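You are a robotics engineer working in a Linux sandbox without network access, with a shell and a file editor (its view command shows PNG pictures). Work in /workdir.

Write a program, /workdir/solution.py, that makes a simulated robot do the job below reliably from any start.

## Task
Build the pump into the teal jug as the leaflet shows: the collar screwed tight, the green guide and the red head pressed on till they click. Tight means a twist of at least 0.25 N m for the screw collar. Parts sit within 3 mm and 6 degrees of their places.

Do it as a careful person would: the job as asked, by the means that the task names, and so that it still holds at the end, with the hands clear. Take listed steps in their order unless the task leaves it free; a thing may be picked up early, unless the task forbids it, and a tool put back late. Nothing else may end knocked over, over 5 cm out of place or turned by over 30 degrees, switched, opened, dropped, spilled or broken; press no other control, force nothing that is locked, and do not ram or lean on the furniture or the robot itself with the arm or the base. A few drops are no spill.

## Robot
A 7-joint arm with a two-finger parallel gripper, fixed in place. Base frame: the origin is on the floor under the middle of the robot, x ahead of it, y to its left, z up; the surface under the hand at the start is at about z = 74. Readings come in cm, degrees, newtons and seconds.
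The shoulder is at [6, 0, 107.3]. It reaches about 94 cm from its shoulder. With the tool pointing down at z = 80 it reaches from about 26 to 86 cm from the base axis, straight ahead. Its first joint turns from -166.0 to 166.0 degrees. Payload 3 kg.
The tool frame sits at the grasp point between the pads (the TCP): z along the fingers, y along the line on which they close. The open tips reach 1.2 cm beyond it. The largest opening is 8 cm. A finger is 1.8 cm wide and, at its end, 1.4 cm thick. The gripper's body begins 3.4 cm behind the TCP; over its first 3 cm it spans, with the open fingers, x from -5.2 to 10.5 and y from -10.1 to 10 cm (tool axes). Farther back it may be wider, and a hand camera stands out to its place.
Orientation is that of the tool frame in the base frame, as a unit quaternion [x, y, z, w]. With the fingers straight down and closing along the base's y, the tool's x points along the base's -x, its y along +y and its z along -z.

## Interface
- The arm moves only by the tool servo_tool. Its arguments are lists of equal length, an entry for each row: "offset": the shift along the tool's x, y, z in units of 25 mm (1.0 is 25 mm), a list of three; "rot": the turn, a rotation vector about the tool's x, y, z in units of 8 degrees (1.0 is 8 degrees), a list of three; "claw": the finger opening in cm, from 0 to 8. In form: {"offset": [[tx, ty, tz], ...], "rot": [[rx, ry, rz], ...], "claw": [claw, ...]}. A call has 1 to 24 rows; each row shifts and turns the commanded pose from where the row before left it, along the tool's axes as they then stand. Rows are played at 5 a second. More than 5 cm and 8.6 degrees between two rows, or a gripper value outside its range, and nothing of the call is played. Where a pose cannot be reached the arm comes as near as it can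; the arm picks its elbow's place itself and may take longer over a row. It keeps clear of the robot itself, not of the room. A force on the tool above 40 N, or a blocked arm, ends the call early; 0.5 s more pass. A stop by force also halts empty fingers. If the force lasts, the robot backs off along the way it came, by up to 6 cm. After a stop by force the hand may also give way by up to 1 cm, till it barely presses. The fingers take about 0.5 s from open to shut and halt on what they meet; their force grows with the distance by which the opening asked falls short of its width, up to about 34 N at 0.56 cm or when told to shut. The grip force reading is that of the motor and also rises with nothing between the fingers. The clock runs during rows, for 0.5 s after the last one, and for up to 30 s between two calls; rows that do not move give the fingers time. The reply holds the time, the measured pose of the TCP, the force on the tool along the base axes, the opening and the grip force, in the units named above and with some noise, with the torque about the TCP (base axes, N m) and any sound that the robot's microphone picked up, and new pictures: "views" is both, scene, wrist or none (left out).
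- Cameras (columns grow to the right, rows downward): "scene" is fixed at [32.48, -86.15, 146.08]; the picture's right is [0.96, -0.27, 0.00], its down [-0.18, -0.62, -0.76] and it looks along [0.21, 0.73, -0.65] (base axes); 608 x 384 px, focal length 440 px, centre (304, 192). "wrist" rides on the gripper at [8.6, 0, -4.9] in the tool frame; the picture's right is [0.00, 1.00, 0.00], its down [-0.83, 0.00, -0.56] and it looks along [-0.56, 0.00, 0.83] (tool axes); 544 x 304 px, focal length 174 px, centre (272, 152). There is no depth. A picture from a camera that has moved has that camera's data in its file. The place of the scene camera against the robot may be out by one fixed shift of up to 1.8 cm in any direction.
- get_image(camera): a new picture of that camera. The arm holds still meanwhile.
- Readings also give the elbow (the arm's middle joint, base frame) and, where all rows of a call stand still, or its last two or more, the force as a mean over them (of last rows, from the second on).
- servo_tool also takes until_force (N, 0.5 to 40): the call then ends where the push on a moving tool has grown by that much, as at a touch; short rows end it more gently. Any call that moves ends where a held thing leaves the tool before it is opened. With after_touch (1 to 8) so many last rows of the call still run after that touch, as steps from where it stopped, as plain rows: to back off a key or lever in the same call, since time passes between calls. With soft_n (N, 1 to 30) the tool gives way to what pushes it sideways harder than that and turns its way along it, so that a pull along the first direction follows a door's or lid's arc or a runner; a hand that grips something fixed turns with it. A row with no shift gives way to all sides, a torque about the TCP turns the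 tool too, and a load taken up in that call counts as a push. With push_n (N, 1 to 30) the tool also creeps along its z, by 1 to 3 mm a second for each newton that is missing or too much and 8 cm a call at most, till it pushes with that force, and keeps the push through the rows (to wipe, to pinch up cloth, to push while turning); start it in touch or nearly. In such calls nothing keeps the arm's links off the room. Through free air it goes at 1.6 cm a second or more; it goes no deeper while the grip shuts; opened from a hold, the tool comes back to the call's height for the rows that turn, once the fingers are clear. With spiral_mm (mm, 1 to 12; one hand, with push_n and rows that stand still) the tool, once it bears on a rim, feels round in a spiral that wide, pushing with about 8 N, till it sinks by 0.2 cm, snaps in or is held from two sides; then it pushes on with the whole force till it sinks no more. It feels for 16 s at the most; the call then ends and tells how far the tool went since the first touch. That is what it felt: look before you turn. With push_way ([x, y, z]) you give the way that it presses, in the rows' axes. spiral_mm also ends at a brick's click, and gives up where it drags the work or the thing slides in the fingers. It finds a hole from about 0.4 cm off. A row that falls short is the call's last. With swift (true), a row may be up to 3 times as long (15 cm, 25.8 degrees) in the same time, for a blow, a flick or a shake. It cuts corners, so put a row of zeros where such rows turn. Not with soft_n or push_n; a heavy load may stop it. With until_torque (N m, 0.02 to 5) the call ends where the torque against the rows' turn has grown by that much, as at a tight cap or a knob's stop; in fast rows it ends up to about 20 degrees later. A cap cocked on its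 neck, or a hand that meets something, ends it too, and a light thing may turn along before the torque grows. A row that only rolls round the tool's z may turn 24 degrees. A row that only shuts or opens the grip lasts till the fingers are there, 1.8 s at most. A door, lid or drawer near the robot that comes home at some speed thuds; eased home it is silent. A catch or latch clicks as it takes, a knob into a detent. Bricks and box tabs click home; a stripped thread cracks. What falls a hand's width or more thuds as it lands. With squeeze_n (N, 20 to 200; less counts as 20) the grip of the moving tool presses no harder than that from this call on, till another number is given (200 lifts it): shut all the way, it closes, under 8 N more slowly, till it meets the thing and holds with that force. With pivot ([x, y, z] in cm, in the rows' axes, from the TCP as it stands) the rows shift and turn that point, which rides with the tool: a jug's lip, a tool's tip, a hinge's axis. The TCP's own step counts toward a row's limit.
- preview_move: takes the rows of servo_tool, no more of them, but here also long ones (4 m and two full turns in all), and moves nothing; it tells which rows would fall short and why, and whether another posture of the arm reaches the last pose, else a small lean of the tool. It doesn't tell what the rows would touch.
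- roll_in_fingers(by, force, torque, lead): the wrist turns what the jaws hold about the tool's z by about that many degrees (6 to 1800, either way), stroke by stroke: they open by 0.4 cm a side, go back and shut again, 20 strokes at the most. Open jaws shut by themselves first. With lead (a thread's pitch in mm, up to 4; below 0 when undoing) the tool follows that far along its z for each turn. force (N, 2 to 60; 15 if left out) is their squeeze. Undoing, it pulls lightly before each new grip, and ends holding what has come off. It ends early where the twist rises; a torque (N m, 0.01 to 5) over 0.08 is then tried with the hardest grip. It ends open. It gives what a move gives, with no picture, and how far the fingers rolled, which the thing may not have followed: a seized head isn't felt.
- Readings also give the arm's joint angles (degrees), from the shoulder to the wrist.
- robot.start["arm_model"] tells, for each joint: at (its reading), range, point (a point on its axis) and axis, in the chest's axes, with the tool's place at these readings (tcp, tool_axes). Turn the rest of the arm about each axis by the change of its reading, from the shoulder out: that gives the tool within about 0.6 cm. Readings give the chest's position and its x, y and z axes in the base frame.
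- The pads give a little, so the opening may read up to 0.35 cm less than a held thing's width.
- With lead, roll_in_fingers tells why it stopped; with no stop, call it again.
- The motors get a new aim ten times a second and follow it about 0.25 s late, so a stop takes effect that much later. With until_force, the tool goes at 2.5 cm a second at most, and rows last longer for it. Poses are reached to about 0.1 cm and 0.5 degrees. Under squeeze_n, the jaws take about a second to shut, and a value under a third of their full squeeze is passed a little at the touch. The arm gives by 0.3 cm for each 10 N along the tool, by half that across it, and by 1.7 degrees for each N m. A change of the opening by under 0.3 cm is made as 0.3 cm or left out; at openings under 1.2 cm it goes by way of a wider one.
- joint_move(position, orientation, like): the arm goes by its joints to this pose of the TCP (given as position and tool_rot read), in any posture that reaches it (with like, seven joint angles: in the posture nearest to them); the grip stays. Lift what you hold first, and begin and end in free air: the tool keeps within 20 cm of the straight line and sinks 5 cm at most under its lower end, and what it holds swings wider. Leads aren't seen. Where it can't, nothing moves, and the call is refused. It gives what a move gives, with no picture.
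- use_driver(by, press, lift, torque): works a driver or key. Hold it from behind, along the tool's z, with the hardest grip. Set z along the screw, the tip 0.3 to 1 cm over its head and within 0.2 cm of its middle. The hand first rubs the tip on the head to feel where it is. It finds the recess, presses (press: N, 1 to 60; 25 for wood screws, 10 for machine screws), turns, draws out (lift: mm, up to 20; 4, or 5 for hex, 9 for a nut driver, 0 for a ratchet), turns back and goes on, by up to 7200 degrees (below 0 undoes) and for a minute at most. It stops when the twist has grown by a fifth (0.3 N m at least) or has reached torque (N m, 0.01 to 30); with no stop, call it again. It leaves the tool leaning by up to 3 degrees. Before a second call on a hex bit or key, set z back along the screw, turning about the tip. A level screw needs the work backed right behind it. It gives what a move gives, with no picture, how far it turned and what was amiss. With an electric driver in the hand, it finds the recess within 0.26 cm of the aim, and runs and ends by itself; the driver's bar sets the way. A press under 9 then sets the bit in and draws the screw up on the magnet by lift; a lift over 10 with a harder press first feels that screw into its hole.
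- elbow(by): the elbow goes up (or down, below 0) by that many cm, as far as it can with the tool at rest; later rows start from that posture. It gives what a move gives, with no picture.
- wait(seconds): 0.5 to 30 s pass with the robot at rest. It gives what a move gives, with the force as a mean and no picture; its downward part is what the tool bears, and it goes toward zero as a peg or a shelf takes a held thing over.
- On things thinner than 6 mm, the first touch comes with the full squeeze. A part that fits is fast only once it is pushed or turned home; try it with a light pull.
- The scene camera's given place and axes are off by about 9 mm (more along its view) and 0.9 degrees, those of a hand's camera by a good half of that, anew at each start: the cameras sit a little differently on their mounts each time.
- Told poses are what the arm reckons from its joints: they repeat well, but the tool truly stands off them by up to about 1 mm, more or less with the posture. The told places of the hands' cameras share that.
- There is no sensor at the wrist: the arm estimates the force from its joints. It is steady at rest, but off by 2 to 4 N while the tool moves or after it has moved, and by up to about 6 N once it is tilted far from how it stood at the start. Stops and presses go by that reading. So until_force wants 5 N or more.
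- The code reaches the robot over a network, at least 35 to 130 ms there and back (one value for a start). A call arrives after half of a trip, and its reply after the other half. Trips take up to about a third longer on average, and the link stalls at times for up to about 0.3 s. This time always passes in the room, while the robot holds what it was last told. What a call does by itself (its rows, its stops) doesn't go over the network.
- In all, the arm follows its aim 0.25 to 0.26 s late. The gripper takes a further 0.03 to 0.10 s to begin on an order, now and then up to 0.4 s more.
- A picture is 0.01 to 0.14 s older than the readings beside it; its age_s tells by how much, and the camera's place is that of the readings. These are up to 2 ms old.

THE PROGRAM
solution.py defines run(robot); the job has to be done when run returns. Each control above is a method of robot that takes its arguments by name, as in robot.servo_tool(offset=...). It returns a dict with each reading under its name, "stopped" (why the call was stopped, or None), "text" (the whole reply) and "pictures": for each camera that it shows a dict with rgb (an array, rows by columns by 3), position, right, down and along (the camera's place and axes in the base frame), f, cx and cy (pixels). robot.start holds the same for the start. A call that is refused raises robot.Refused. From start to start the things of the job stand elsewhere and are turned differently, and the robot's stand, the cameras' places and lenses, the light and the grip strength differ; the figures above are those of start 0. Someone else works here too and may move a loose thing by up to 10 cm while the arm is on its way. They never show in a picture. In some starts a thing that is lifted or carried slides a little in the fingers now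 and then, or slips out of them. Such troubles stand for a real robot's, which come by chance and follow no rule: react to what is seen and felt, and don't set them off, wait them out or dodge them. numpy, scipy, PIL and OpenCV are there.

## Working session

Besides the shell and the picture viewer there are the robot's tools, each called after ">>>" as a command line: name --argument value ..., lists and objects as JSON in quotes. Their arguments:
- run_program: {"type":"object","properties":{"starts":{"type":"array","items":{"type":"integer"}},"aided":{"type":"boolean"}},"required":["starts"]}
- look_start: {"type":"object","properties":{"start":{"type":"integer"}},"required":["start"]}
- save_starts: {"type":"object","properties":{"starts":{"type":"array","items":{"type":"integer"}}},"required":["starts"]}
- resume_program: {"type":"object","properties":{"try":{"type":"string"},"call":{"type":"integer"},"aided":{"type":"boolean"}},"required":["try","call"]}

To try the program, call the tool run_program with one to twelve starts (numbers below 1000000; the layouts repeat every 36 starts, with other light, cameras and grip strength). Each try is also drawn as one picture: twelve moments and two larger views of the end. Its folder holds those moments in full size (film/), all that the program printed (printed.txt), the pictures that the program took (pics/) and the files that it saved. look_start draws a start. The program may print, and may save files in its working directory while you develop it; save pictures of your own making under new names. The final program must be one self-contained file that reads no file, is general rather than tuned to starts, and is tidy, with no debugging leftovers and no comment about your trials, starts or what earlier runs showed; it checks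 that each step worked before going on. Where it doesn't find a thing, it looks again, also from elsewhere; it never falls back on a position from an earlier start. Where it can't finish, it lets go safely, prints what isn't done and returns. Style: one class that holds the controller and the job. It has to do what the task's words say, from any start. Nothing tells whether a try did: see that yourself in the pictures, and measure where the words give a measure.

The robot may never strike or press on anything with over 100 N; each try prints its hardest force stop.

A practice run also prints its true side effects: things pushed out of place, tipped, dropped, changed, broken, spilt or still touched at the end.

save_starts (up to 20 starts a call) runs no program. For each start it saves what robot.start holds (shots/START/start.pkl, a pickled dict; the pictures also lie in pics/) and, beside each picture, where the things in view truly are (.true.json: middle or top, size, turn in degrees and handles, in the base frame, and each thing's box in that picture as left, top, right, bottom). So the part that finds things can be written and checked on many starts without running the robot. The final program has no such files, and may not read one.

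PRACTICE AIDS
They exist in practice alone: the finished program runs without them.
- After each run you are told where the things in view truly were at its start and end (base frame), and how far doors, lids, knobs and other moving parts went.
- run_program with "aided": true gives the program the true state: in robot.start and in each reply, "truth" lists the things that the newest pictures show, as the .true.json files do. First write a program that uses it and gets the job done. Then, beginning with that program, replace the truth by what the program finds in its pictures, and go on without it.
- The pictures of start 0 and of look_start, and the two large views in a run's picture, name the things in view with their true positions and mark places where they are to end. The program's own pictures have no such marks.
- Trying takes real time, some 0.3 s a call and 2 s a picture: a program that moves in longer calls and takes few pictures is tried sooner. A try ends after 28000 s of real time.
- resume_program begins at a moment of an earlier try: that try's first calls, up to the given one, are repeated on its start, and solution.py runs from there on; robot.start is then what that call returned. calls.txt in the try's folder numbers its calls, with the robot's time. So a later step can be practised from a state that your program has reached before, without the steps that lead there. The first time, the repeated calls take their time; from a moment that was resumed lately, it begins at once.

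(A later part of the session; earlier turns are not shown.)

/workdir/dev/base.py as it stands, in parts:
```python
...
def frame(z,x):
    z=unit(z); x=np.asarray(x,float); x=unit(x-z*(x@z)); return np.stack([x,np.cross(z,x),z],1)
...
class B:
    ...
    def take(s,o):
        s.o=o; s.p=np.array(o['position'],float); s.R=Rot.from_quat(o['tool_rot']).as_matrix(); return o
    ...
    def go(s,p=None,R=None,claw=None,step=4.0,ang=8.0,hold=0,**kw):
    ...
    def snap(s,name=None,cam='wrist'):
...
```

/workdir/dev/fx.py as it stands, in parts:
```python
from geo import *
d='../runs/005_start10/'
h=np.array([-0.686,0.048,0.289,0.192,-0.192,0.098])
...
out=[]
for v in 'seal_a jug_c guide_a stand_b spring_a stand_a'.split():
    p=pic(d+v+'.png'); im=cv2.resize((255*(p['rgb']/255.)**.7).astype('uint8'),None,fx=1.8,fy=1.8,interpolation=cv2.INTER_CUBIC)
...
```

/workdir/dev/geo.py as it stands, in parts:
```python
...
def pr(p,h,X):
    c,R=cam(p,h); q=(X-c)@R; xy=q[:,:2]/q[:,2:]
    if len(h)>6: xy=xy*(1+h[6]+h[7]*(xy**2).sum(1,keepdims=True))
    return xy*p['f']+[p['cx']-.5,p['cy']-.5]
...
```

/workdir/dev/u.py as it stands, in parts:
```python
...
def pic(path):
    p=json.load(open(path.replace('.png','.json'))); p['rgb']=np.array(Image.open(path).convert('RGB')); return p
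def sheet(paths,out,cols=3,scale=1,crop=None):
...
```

View /workdir/dev/m.png

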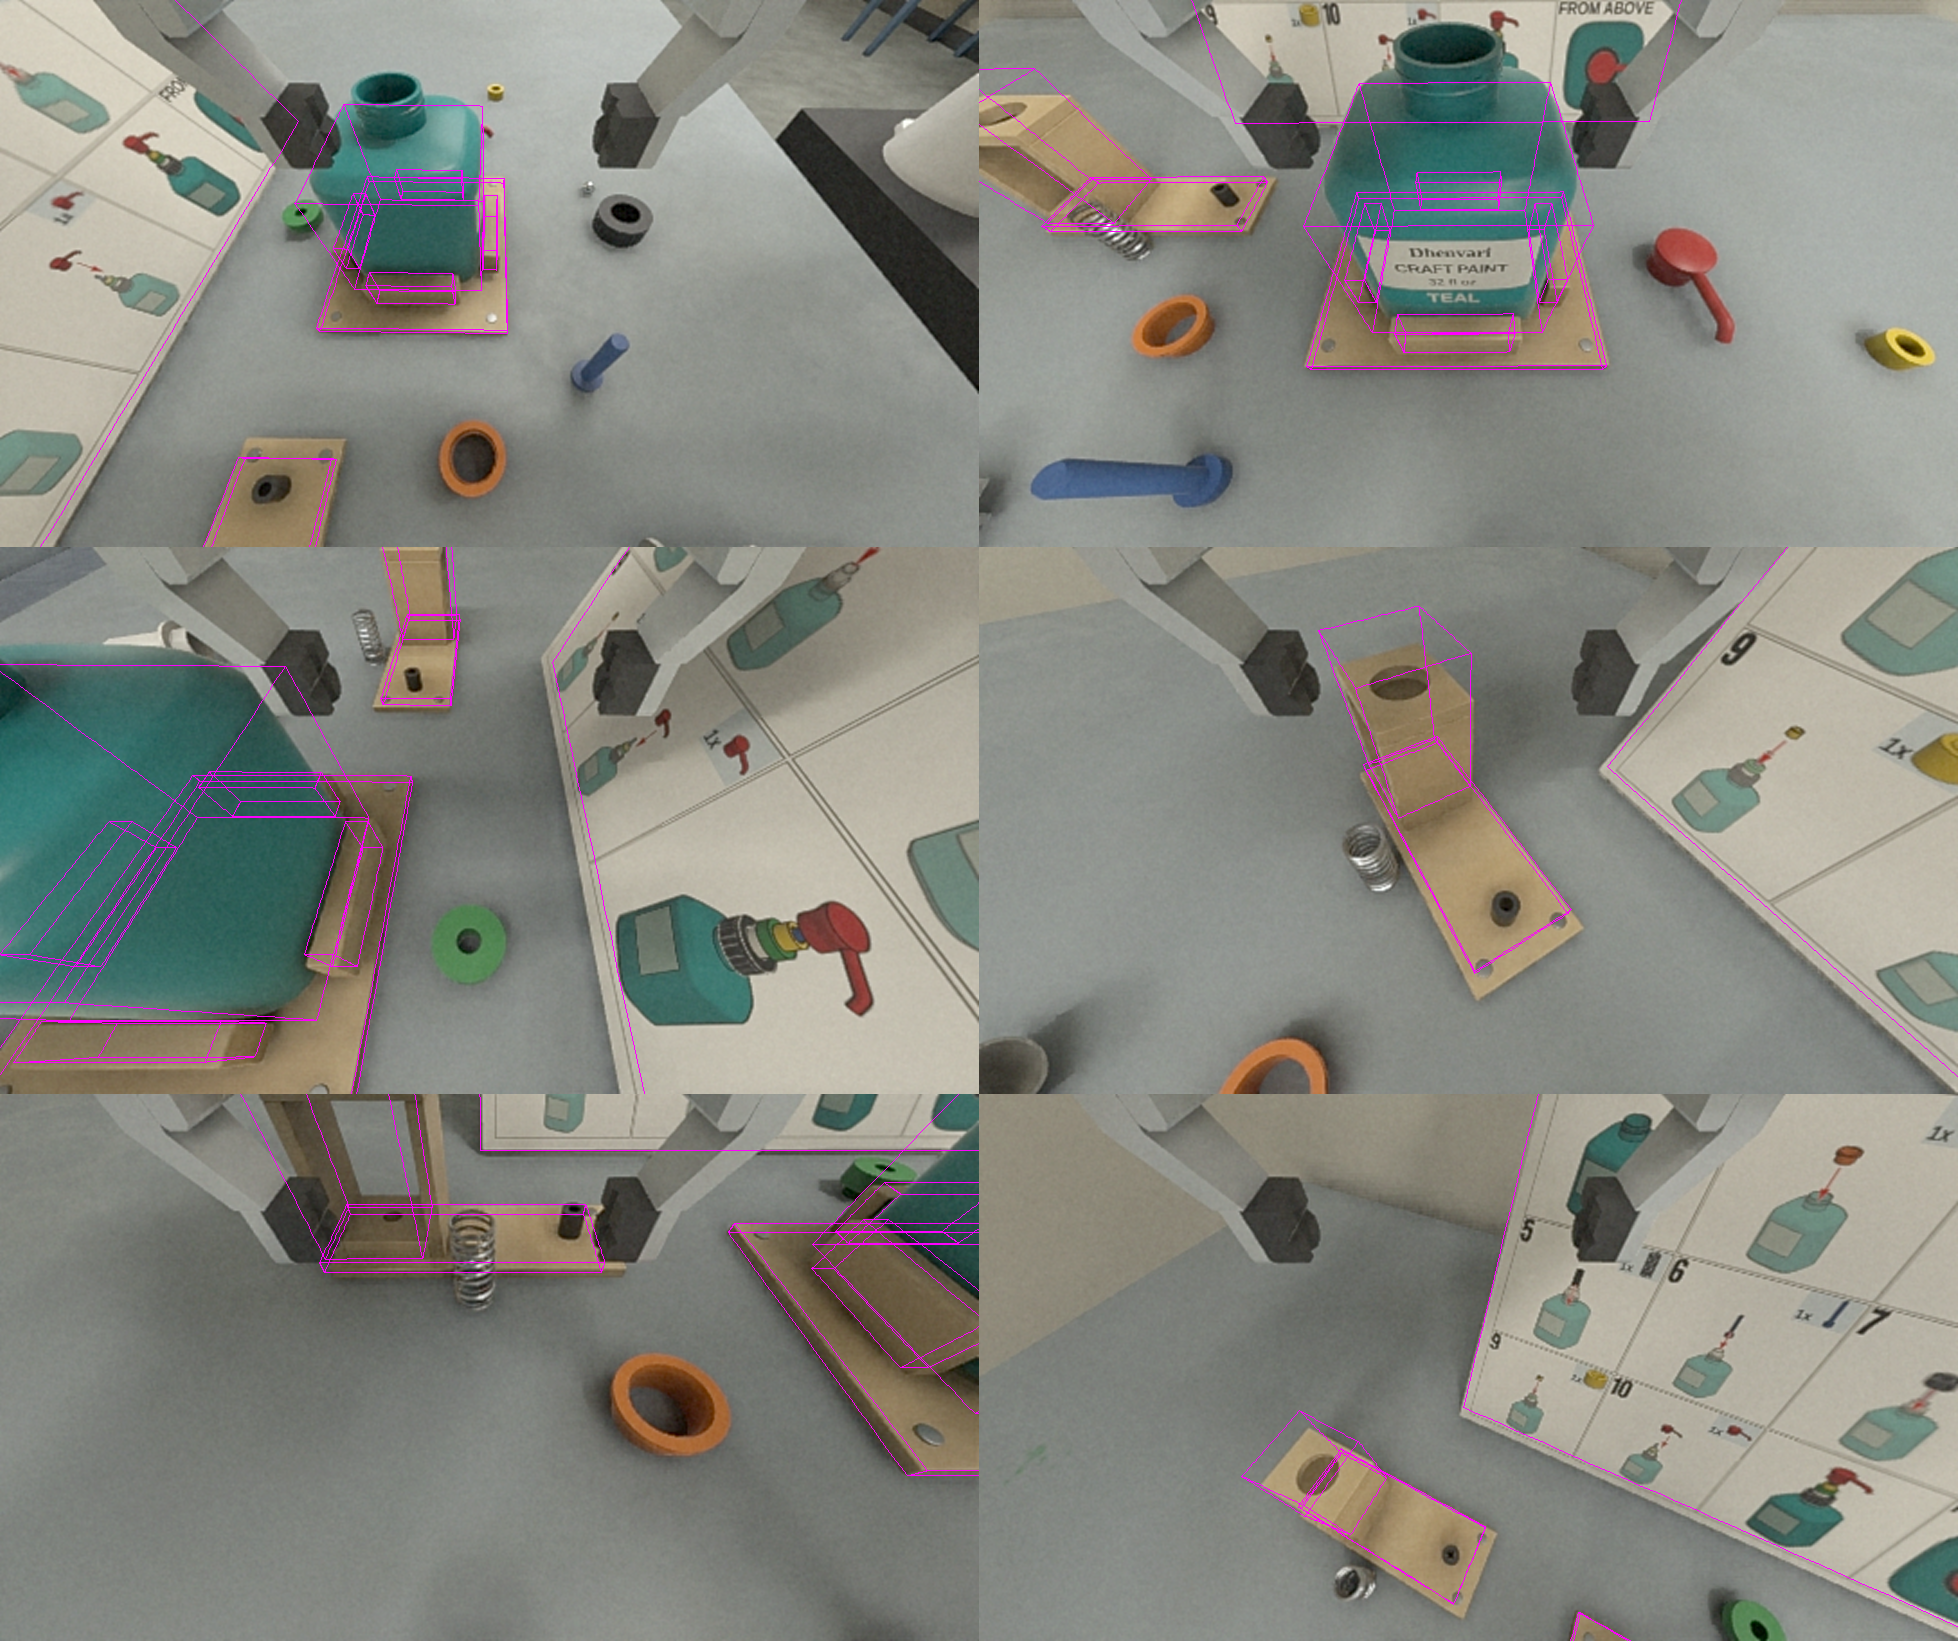

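>>> run_program --starts '[10]'

```text
start 10: the program ran to its end; ended at 29 s after 27 calls; force stops 0; side effects: none; picture: runs/006_start10/film.png
truly, at the start (base frame, cm): neck seal middle [57.0, 26.3, 74.7], turned 136.0 degrees; pump barrel middle [42.9, 31.4, 75.3], turned 90.0 degrees; valve ball middle [46.4, 3.0, 74.6], turned 7.0 degrees; pump spring middle [63.4, 33.1, 76.0], turned 124.0 degrees; pump piston middle [49.5, 21.6, 77.5], turned 104.0 degrees; dose ring middle [55.7, -15.0, 74.6], turned -119.0 degrees; screw collar middle [44.3, 7.7, 75.0], turned 167.0 degrees; stem guide middle [73.0, 7.9, 74.8], turned -101.0 degrees; pump head middle [59.7, -4.7, 75.2], turned -173.0 degrees; teal quart jug middle [61.8, 10.0, 81.0], turned -90.0 degrees
truly, at the end (base frame, cm): neck seal middle [57.0, 26.3, 74.7], turned 136.0 degrees; pump barrel middle [42.9, 31.4, 75.3], turned 90.0 degrees; pump spring middle [63.4, 33.1, 76.0], turned 124.0 degrees; pump piston middle [49.5, 21.6, 77.5], turned 104.0 degrees; dose ring middle [55.7, -15.0, 74.6], turned -119.0 degrees; screw collar middle [44.3, 7.7, 75.0], turned 167.0 degrees; stem guide middle [73.0, 7.9, 74.8], turned -101.0 degrees; pump head middle [59.7, -4.7, 75.2], turned -173.0 degrees
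[ 38.9132  28.1268 118.7032]
0 [33.0, -22.3, 6.5, 133.4, 2.8, 68.7, 37.8]
33.221435483391275 [37.6, -22.2, 2.7, 133.5, 0.8, 68.6, 6.4]
45 [39.2, -22.1, 1.2, 133.5, 0.3, 68.6, -4.7]
90 [47.4, -22.3, -6.2, 133.4, -2.2, 69.0, -47.4]
123.22143548339125 [52.0, -22.4, -10.1, 133.3, -4.0, 69.0, -79.1]
180 [61.7, -23.6, -18.8, 133.4, -8.0, 69.2, -133.0]
180 [62.7, -7.5, -28.6, 116.4, 13.4, 94.8, -146.7]
real 12.611289978027344
70 30 [ 63.3406431  -40.15035054  90.        ] [-0.3206431  -0.27964946  0.41      ] 0.40042923913505796 [-23.4, 30.9, -10.0, 113.6, 23.1, 6.3, -197.8]
t: 19.8
position: [63.02, -40.43, 90.41]
tool_rot: [0.921, -0.292, 0.247, 0.081]
wrist_force: [0.4, 3.0, 2.2]
moment: [-0.08, 0.4, -0.08]
opening: 7.99
grip_force: 0.1
joint angles: [-23.4, 30.9, -10.0, 113.6, 23.1, 6.3, -197.8]
elbow: [26.7, -10.5, 130.3]
joints allow a turn about the tool's z of: [350.0, -70.0]
chest position: [0.0, -0.0, 107.3]
chest axes: [[1.0, -0.0001, 0.0], [0.0001, 1.0, 0.0], [0.0, 0.0, 1.0]]
80 30 [ 71.53216354 -45.88611491  90.        ] [ 0.07783646  0.00611491 -0.01      ] 0.05548352339094094 [-28.0, 45.9, -7.7, 87.1, 13.5, 17.7, -188.7]
84 30 [ 74.80877172 -48.18042065  90.        ] [-0.10877172  0.01042065 -0.03      ] 0.05548352339094094 [-29.0, 53.4, -8.0, 73.3, 12.2, 24.0, -187.0]
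84 30 [ 74.80877172 -48.18042065  80.        ] [ 0.13122828  0.02042065 -0.01      ] 0.09686621710717414 [-30.6, 65.2, -5.6, 67.0, 11.1, 18.2, -186.3]
86 35 [ 76.44707581 -49.32757353  78.        ] [-0.08707581  0.04757353  0.03      ] 0.3252774362516614 [-31.7, 72.2, -4.6, 59.1, 11.0, 14.0, -186.4]
87 40 [ 77.26622785 -49.90114996  77.        ] [ 0.09377215 -0.03885004  0.03      ] 0.284670740118853 [-32.0, 77.5, -4.1, 53.5, 10.7, 8.8, -186.4]
88 42 [ 78.0853799 -50.4747264  76.       ] [-0.0353799  0.0147264 -0.01     ] 0.17579632141666515 [-32.3, 83.3, -4.5, 45.0, 10.1, 9.9, -185.5]
89 44 [ 78.90453194 -51.04830284  76.        ] [-0.07453194 -0.01169716  0.02      ] 0.05708366569252741 [-32.9, 91.3, -5.2, 31.1, 9.1, 13.7, -183.7]
{'stopped': None, 'text': 'would fall short: row 1 (row 1: the arm is stretched; short by 10.0 cm and 0.0 degrees; no clear posture reaches the last pose from here)', 'would fall short': 'row 1 (row 1: the arm is stretched; short by 10.0 cm and 0.0 degrees; no clear posture reaches the last pose from here)', 'pictures': {}}
{'stopped': None, 'text': 'every row is in reach', 'every row is in reach': '', 'pictures': {}}
real 20.80096435546875
```

```bash
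cd /workdir/dev; cat > hd.py <<'E'
from geo import *
d='../runs/006_start10/'
def box(x0,x1,y0,y1,z0,z1):
    B=[(x0,y0,z0),(x1,y0,z0),(x1,y1,z0),(x0,y1,z0)];T=[(x0,y0,z1),(x1,y0,z1),(x1,y1,z1),(x0,y1,z1)]
    return [(B[i],B[(i+1)%4]) for i in range(4)]+[(T[i],T[(i+1)%4]) for i in range(4)]+list(zip(B,T))
E=box(-.9,.9,4,5.4,-1,1.2)+box(-.9,.9,-5.4,-4,-1,1.2)+box(-2.2,2.2,-10.1,10.1,-8,-3.4)+box(6.8,10.5,-1.5,1.5,-8,-4)+box(-5.2,-2.2,-2,2,-9,-4.5)
out=[]
for v in range(6):
    p=pic(d+f'hand{v}.png'); im=cv2.resize((255*(p['rgb']/255.)**.8).astype('uint8'),None,fx=2,fy=2,interpolation=cv2.INTER_CUBIC)
    for a,b in E:
        X=np.array([a,b])@np.array(p['R']).T+p['tcp']
        uv=(pr(p,np.zeros(6),X)+.5)*2
        cv2.polylines(im,[uv.astype(np.int32)],False,(255,0,255),1)
    out.append(im[:600,250:900])
sheet(out,'m.png',cols=3)
E
python3 hd.py
```

```text
(no output)
```

View /workdir/dev/m.png

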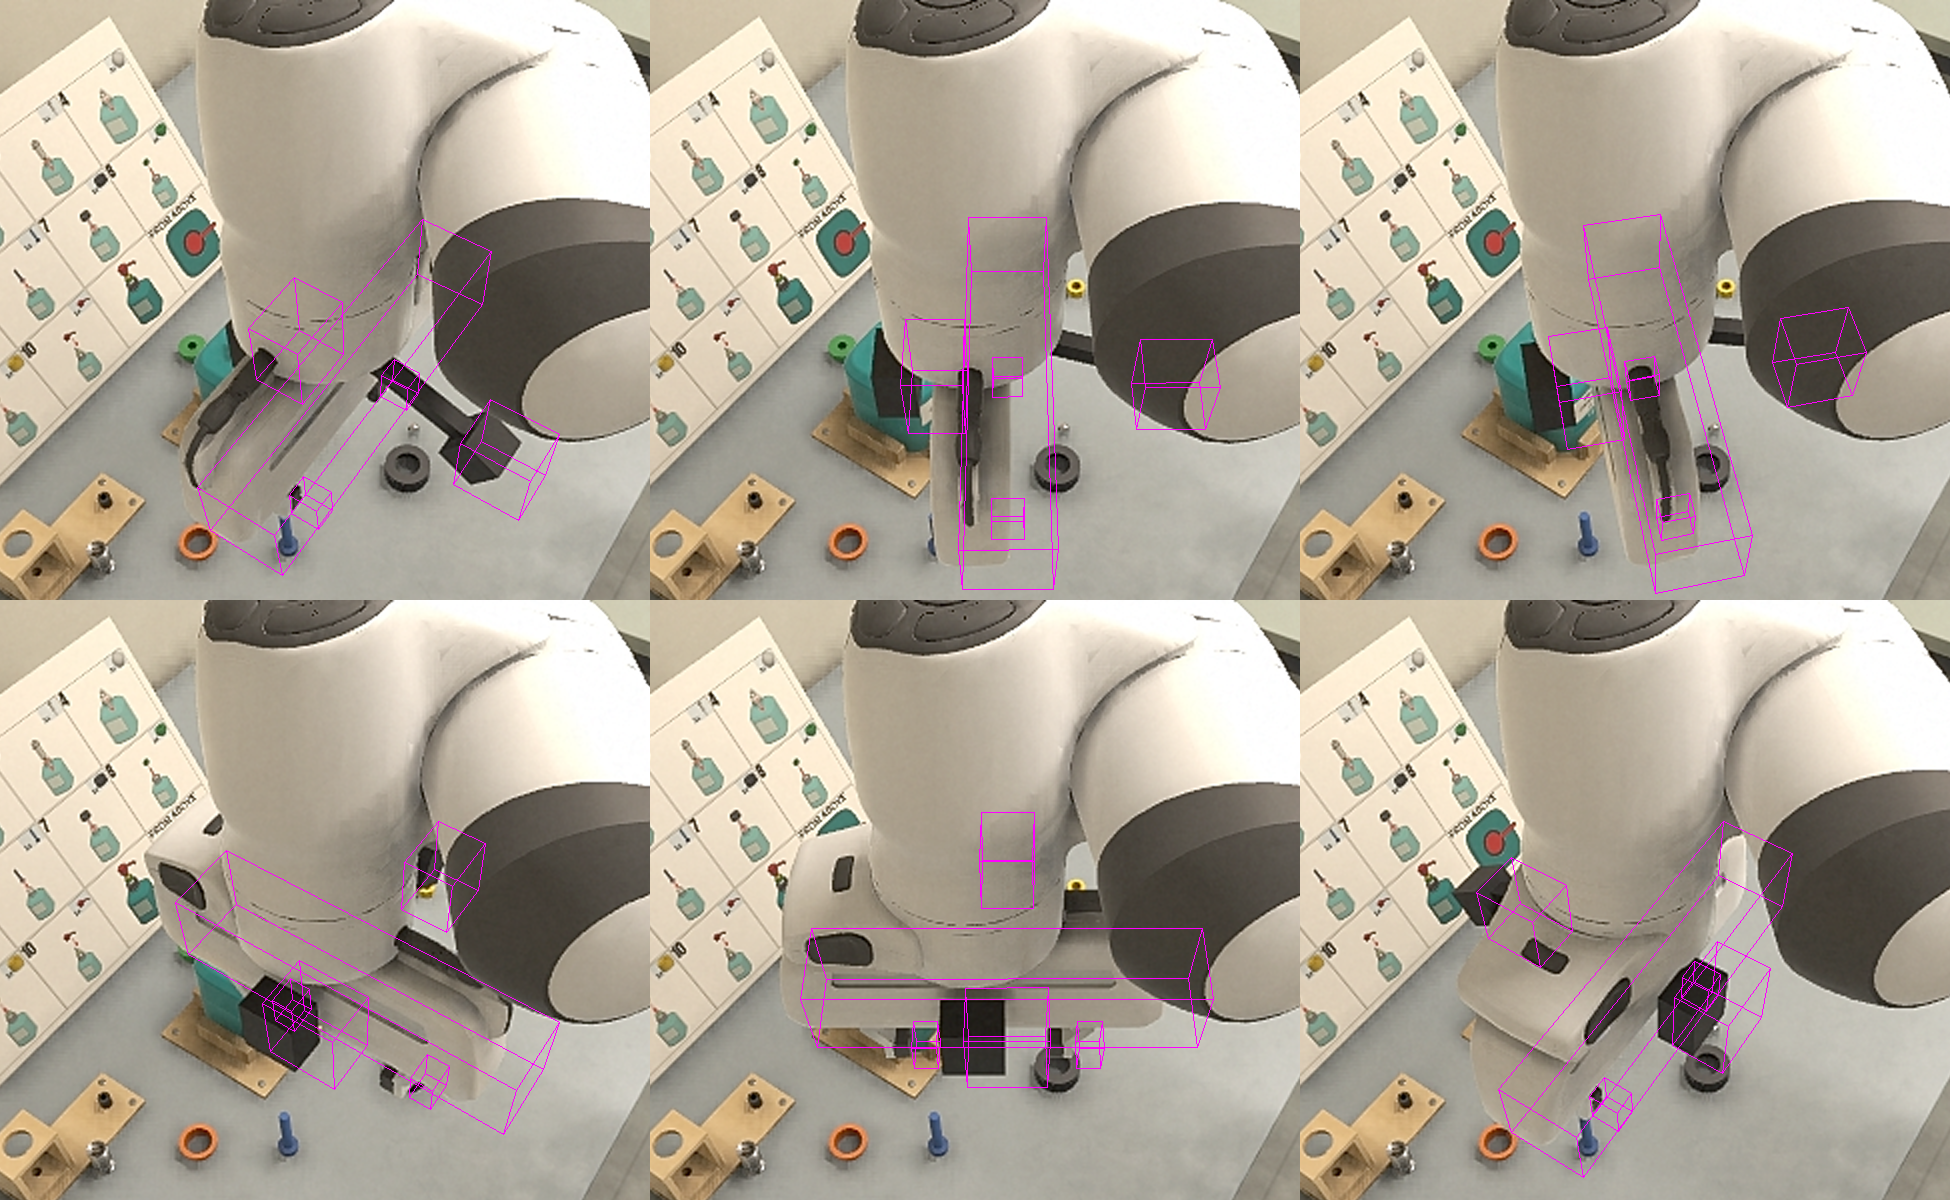

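```bash
cd /workdir; cat > solution.py <<'E'
import sys, os, time
sys.path.insert(0,'/workdir/dev')
from base import *
np.set_printoptions(precision=3,suppress=True)
def run(robot):
    b=B(robot); t0=time.time()
    S=robot.start['pictures']['scene']
    al,dn,rt=[np.array(S[k]) for k in('along','down','right')]
    p=np.array(S['position'])+al*62+dn*6
    print(p)
    b.go([p[0],p[1],115]); 
    for n,x in enumerate((-rt,al,rt,-al)):
        R=frame(dn,x); o=b.go(p,R); o=b.go(p,R); print(b.p-p,np.degrees(Rot.from_matrix(b.R.T@R).magnitude()),o['joint angles']); b.snap(f'hand{n}','scene')
        if n==1:
            b.go(claw=0,hold=5); b.snap('handc','scene'); b.go(claw=8,hold=4)
    o=robot.joint_move(position=[50,0,100],orientation=[0,1,0,0],like=[0,0,0,110,0,70,0]); b.take(o); print(o['text'])
    def mv(off,n=1,hold=0,**kw):
        p0=b.p; o=b.take(robot.servo_tool(offset=[list(np.array(off)/2.5/n)]*n+[[0,0,0]]*hold,rot=[[0,0,0]]*(n+hold),claw=[8]*(n+hold),views='none',**kw)); print(off,n,hold,'->',b.R.T@(b.p-p0),b.p,o['wrist_force'],o['t'])
    mv([0,0,0]);mv([0,0,0]);mv([0,0,0],1,3)
    mv([0,0,10],3);mv([0,0,0]);mv([0,0,0]);mv([0,0,0],1,4)
    mv([8,0,0],2,2);mv([0,0,0]);mv([0,0,0])
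    for i in range(4): mv([.03,0,0])
    for i in range(4): mv([0,-.05,0])
    for i in range(3): mv([-.1,0,0],1,1)
    mv([0,0,1],4);mv([0,0,-1],4);mv([0,0,1],4,1);mv([0,0,-1],4,1)
    for c in (4,2,1.5,1.0,0.5,0,1.3,1.5,2):
        o=b.go(claw=c,hold=2); print(c,o['opening'],o['grip_force'])
    print(robot.wait(seconds=1)['text'])
    print('real',time.time()-t0)
E
```

```text
(no output)
```

>>> run_program --starts '[0]'

```text
start 0: the program ran to its end; ended at 62 s after 52 calls; force stops 0; side effects: none; picture: runs/007_start0/film.png
truly, at the start (base frame, cm): neck seal middle [77.4, 14.5, 74.7], turned -98.0 degrees; pump barrel middle [74.7, -7.3, 75.3], turned 6.0 degrees; pump spring middle [51.9, 17.1, 76.0], turned 109.0 degrees; pump piston middle [58.1, 8.1, 77.5], turned 4.0 degrees; dose ring middle [69.7, -31.4, 74.6], turned 82.0 degrees; screw collar middle [45.7, -19.1, 75.0], turned -36.0 degrees; stem guide middle [57.0, -27.8, 74.8], turned 65.0 degrees; pump head middle [59.9, -47.5, 75.2], turned 131.0 degrees
truly, at the end (base frame, cm): neck seal middle [77.4, 14.5, 74.7], turned -98.0 degrees; pump barrel middle [74.7, -7.3, 75.3], turned 6.0 degrees; valve ball middle [63.2, 17.3, 74.6], turned 98.0 degrees; pump spring middle [51.9, 17.1, 76.0], turned 109.0 degrees; pump piston middle [58.1, 8.1, 77.5], turned 4.0 degrees; dose ring middle [69.7, -31.4, 74.6], turned 82.0 degrees; screw collar middle [45.7, -19.1, 75.0], turned -36.0 degrees; stem guide middle [57.0, -27.8, 74.8], turned 65.0 degrees; pump head middle [59.9, -47.5, 75.2], turned 131.0 degrees; teal quart jug middle [61.8, -15.0, 81.0], turned -90.0 degrees
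0.0, 1.0, 0.0], [0.0, 0.0, 1.0]]
[0, 0, 0] 1 0 -> [ 0.   -0.03 -0.01] [ 49.98  -0.07 100.  ] [0.1, 1.1, 1.1] 25.6
[0, 0, 0] 1 0 -> [ 0.   -0.    0.01] [49.98 -0.07 99.99] [0.0, 1.1, 1.1] 26.3
[0, 0, 0] 1 3 -> [0. 0. 0.] [49.98 -0.07 99.99] [0.1, 1.2, 1.1] 27.6
[0, 0, 10] 3 0 -> [-0.06  0.01 10.03] [50.02 -0.02 89.96] [0.6, 1.7, 0.1] 28.8
[0, 0, 0] 1 0 -> [ 0.02 -0.01 -0.04] [50.   -0.03 90.  ] [0.1, 1.9, 0.1] 29.6
[0, 0, 0] 1 0 -> [0. 0. 0.] [50.   -0.03 90.  ] [0.1, 1.9, 0.1] 30.3
[0, 0, 0] 1 4 -> [0. 0. 0.] [50.   -0.03 90.  ] [0.1, 1.9, 0.1] 31.9
[8, 0, 0] 2 2 -> [8.01 0.02 0.04] [41.99 -0.01 89.96] [-0.2, 0.6, 0.8] 33.2
[0, 0, 0] 1 0 -> [-0.02  0.    0.  ] [42.01 -0.01 89.96] [-0.2, 0.6, 0.8] 33.9
[0, 0, 0] 1 0 -> [0. 0. 0.] [42.01 -0.01 89.96] [-0.1, 0.6, 0.8] 34.7
[0.03, 0, 0] 1 0 -> [0. 0. 0.] [42.01 -0.01 89.96] [-0.1, 0.6, 0.8] 35.4
[0.03, 0, 0] 1 0 -> [0. 0. 0.] [42.01 -0.01 89.96] [-0.1, 0.6, 0.8] 36.2
[0.03, 0, 0] 1 0 -> [ 0.1  -0.06 -0.1 ] [41.91 -0.07 90.06] [-0.5, 1.1, 0.0] 36.9
[0.03, 0, 0] 1 0 -> [0.   0.01 0.02] [41.91 -0.06 90.04] [-0.3, 1.0, 0.1] 37.6
[0, -0.05, 0] 1 0 -> [0. 0. 0.] [41.91 -0.06 90.04] [-0.4, 1.0, 0.1] 38.4
[0, -0.05, 0] 1 0 -> [ 0.02 -0.07 -0.  ] [41.89 -0.13 90.04] [-0.4, 1.0, -0.1] 39.1
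[0, -0.05, 0] 1 0 -> [0.   0.01 0.  ] [41.89 -0.12 90.04] [-0.5, 1.1, 0.0] 39.9
[0, -0.05, 0] 1 0 -> [ 0.05 -0.12  0.01] [41.84 -0.24 90.03] [-0.2, 0.8, -0.2] 40.7
[-0.1, 0, 0] 1 1 -> [-0.12 -0.03 -0.  ] [41.96 -0.27 90.03] [-0.4, 0.6, 0.0] 41.6
[-0.1, 0, 0] 1 1 -> [-0.09 -0.02 -0.  ] [42.05 -0.29 90.03] [-0.9, 0.8, -0.3] 42.6
[-0.1, 0, 0] 1 1 -> [-0.11  0.07 -0.01] [42.16 -0.22 90.04] [-1.3, 0.3, -1.0] 43.5
[0, 0, 1] 4 0 -> [-0.002 -0.014  1.06 ] [42.16 -0.23 88.98] [-1.3, 0.9, -0.3] 44.9
[0, 0, -1] 4 0 -> [-0.01   0.014 -0.97 ] [42.17 -0.22 89.95] [-1.7, 1.5, -1.1] 46.2
[0, 0, 1] 4 1 -> [-0.04   0.006  0.94 ] [42.21 -0.21 89.01] [-1.0, 0.9, 0.4] 47.8
[0, 0, -1] 4 1 -> [-0.01   0.004 -0.99 ] [42.22 -0.21 90.  ] [-0.4, 1.2, 0.5] 49.3
4 3.98 0.2
2 1.95 0.1
1.5 1.44 0.0
1.0 0.9 0.0
0.5 0.55 0.0
0 0.0 26.9
1.3 1.29 0.1
1.5 1.6 0.1
2 1.99 0.1
t: 62.2
position: [42.21, -0.25, 89.98]
tool_rot: [0.0, 1.0, 0.002, 0.0]
wrist_force: [-0.4, 1.3, 0.2]
mean force: [-0.41, 1.33, 0.21]
moment: [-0.11, -0.16, 0.06]
opening: 1.99
grip_force: 0.1
joint angles: [-3.3, -12.6, 3.2, 162.8, 1.8, 29.7, -1.7]
elbow: [7.21, 0.41, 139.89]
chest position: [0.0, -0.01, 107.31]
chest axes: [[1.0, 0.0, 0.0], [0.0, 1.0, 0.0], [0.0, 0.0, 1.0]]
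real 38.00387620925903
```

```bash
cd /workdir/dev; head -8 ../runs/007_start0/printed.txt; cat > hd.py <<'E'
from geo import *
d='../runs/007_start0/'
out=[]
for v,ax in (('hand0',0),('hand1',1),('hand2',0),('hand3',1)):
    p=pic(d+f'{v}.png'); R=np.array(p['R']); k=22
    a,z=np.meshgrid(np.arange(-14,14,1/k),np.arange(-22,3,1/k))
    X=np.zeros(a.shape+(3,)); X[...,ax]=a; X[...,2]=z
    uv=pr(p,np.zeros(6),X.reshape(-1,3)@R.T+p['tcp']).reshape(a.shape+(2,)).astype('float32')
    im=cv2.remap((255*(p['rgb']/255.)**.7).astype('uint8'),uv[...,0],uv[...,1],cv2.INTER_CUBIC)
    ov=im.copy()
    for i in range(-14,14,2): cv2.line(ov,((i+14)*k,0),((i+14)*k,1000),(255,0,255) if i==0 else (0,120,255),1); cv2.putText(im,str(i),((i+14)*k+1,545),0,.4,(255,255,0))
    for i in range(-22,3,2): cv2.line(ov,(0,(i+22)*k),(1000,(i+22)*k),(255,0,255) if i==0 else (0,120,255),1); cv2.putText(im,str(i),(2,(i+22)*k-2),0,.4,(255,255,0))
    out.append(cv2.addWeighted(im,.7,ov,.3,0))
sheet(out,'m.png',cols=2,scale=1.3)
E
python3 hd.py
```

```text
[ 44.367 -44.446 101.362]
[0.043 0.036 0.008] 0.514844732059897 [19.5, 11.7, -64.4, 127.5, -44.8, 36.3, 8.0]
[-0.007 -0.034 -0.042] 0.34255828165857877 [31.7, 21.7, -78.0, 128.9, -29.6, 30.9, 87.9]
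[ 0.013  0.046 -0.012] 0.2435118900008415 [39.3, 74.3, -90.8, 126.1, 58.4, 44.3, 118.8]
[-0.157  0.016 -0.022] 82.26517214789433 [37.0, 98.6, -99.1, 124.5, 78.7, 64.1, 118.5]
t: 24.8
position: [49.98, -0.04, 99.99]
tool_rot: [-0.001, 1.0, 0.001, 0.0]
```

View /workdir/dev/m.png

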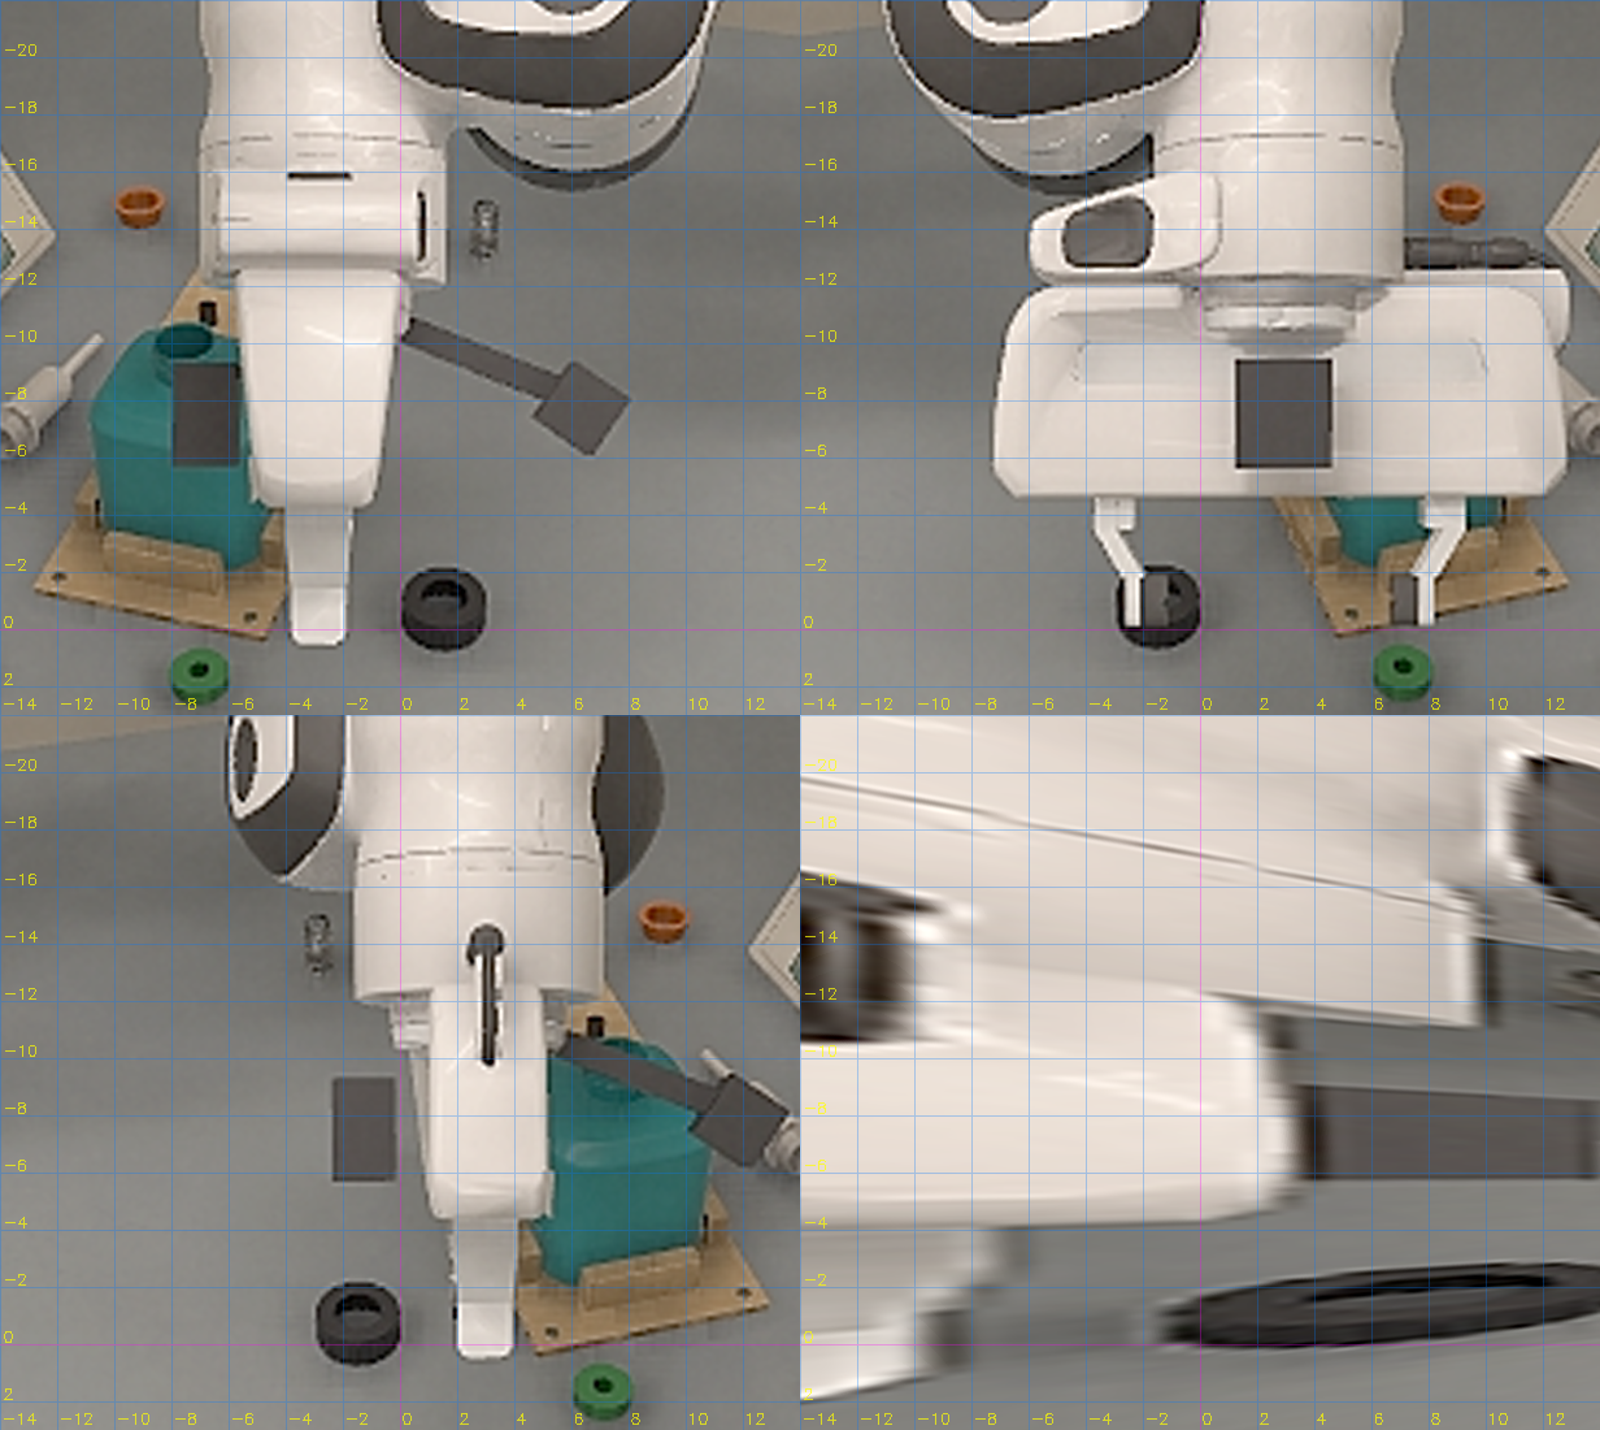

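```bash
cd /workdir/dev; cat > fx2.py <<'E'
from geo import *
d='../runs/005_start10/'
h=np.array([-0.686,0.048,0.289,0.192,-0.192,0.098])
J=np.array([61.93,9.86,73.92])
def plane(v,o,a,b,ra,rb,k=30):
    p=pic(d+v+'.png'); A,Bb=np.meshgrid(np.arange(*ra,1/k),np.arange(*rb,1/k))
    X=J+np.array(o)+A[...,None]*np.array(a)+Bb[...,None]*np.array(b)
    uv=pr(p,h,X.reshape(-1,3)).reshape(A.shape+(2,)).astype('float32')
    im=cv2.remap((255*(p['rgb']/255.)**.7).astype('uint8'),uv[...,0],uv[...,1],cv2.INTER_CUBIC); ov=im.copy()
    for i in range(ra[0],ra[1]): cv2.line(ov,((i-ra[0])*k,0),((i-ra[0])*k,2000),(0,120,255),1); cv2.putText(im,str(i),((i-ra[0])*k+1,10),0,.35,(255,255,0))
    for i in range(rb[0],rb[1]): cv2.line(ov,(0,(i-rb[0])*k),(2000,(i-rb[0])*k),(0,120,255),1); cv2.putText(im,str(i),(2,(i-rb[0])*k-2),0,.35,(255,255,0))
    return cv2.addWeighted(im,.7,ov,.3,0)
X,Y,Z=np.eye(3)
sheet([plane('stand_b',(0,0,.6),Y,X,(13,33),(0,14)),plane('spring_a',(3.5,0,0),Y,-Z,(13,33),(-12,2)),plane('stand_b',(0,0,7.8),Y,X,(13,33),(0,14)),
 plane('jug_c',(0,0,.6),Y,X,(-10,10),(-9,5)),plane('jug_c',(-6.3,0,0),Y,-Z,(-10,10),(-12,2)),plane('guide_a',(0,0,.6),Y,X,(-10,10),(4,18)),
 plane('seal_a',(0,0,.6),X,Y,(-10,10),(-2,12)),plane('seal_a',(0,6.3,0),X,-Z,(-10,10),(-12,2)),plane('guide_a',(0,-3.3,0),X,-Z,(0,20),(-12,2)),],'m.png',cols=3)
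E
python3 fx2.py
```

```text
(no output)
```

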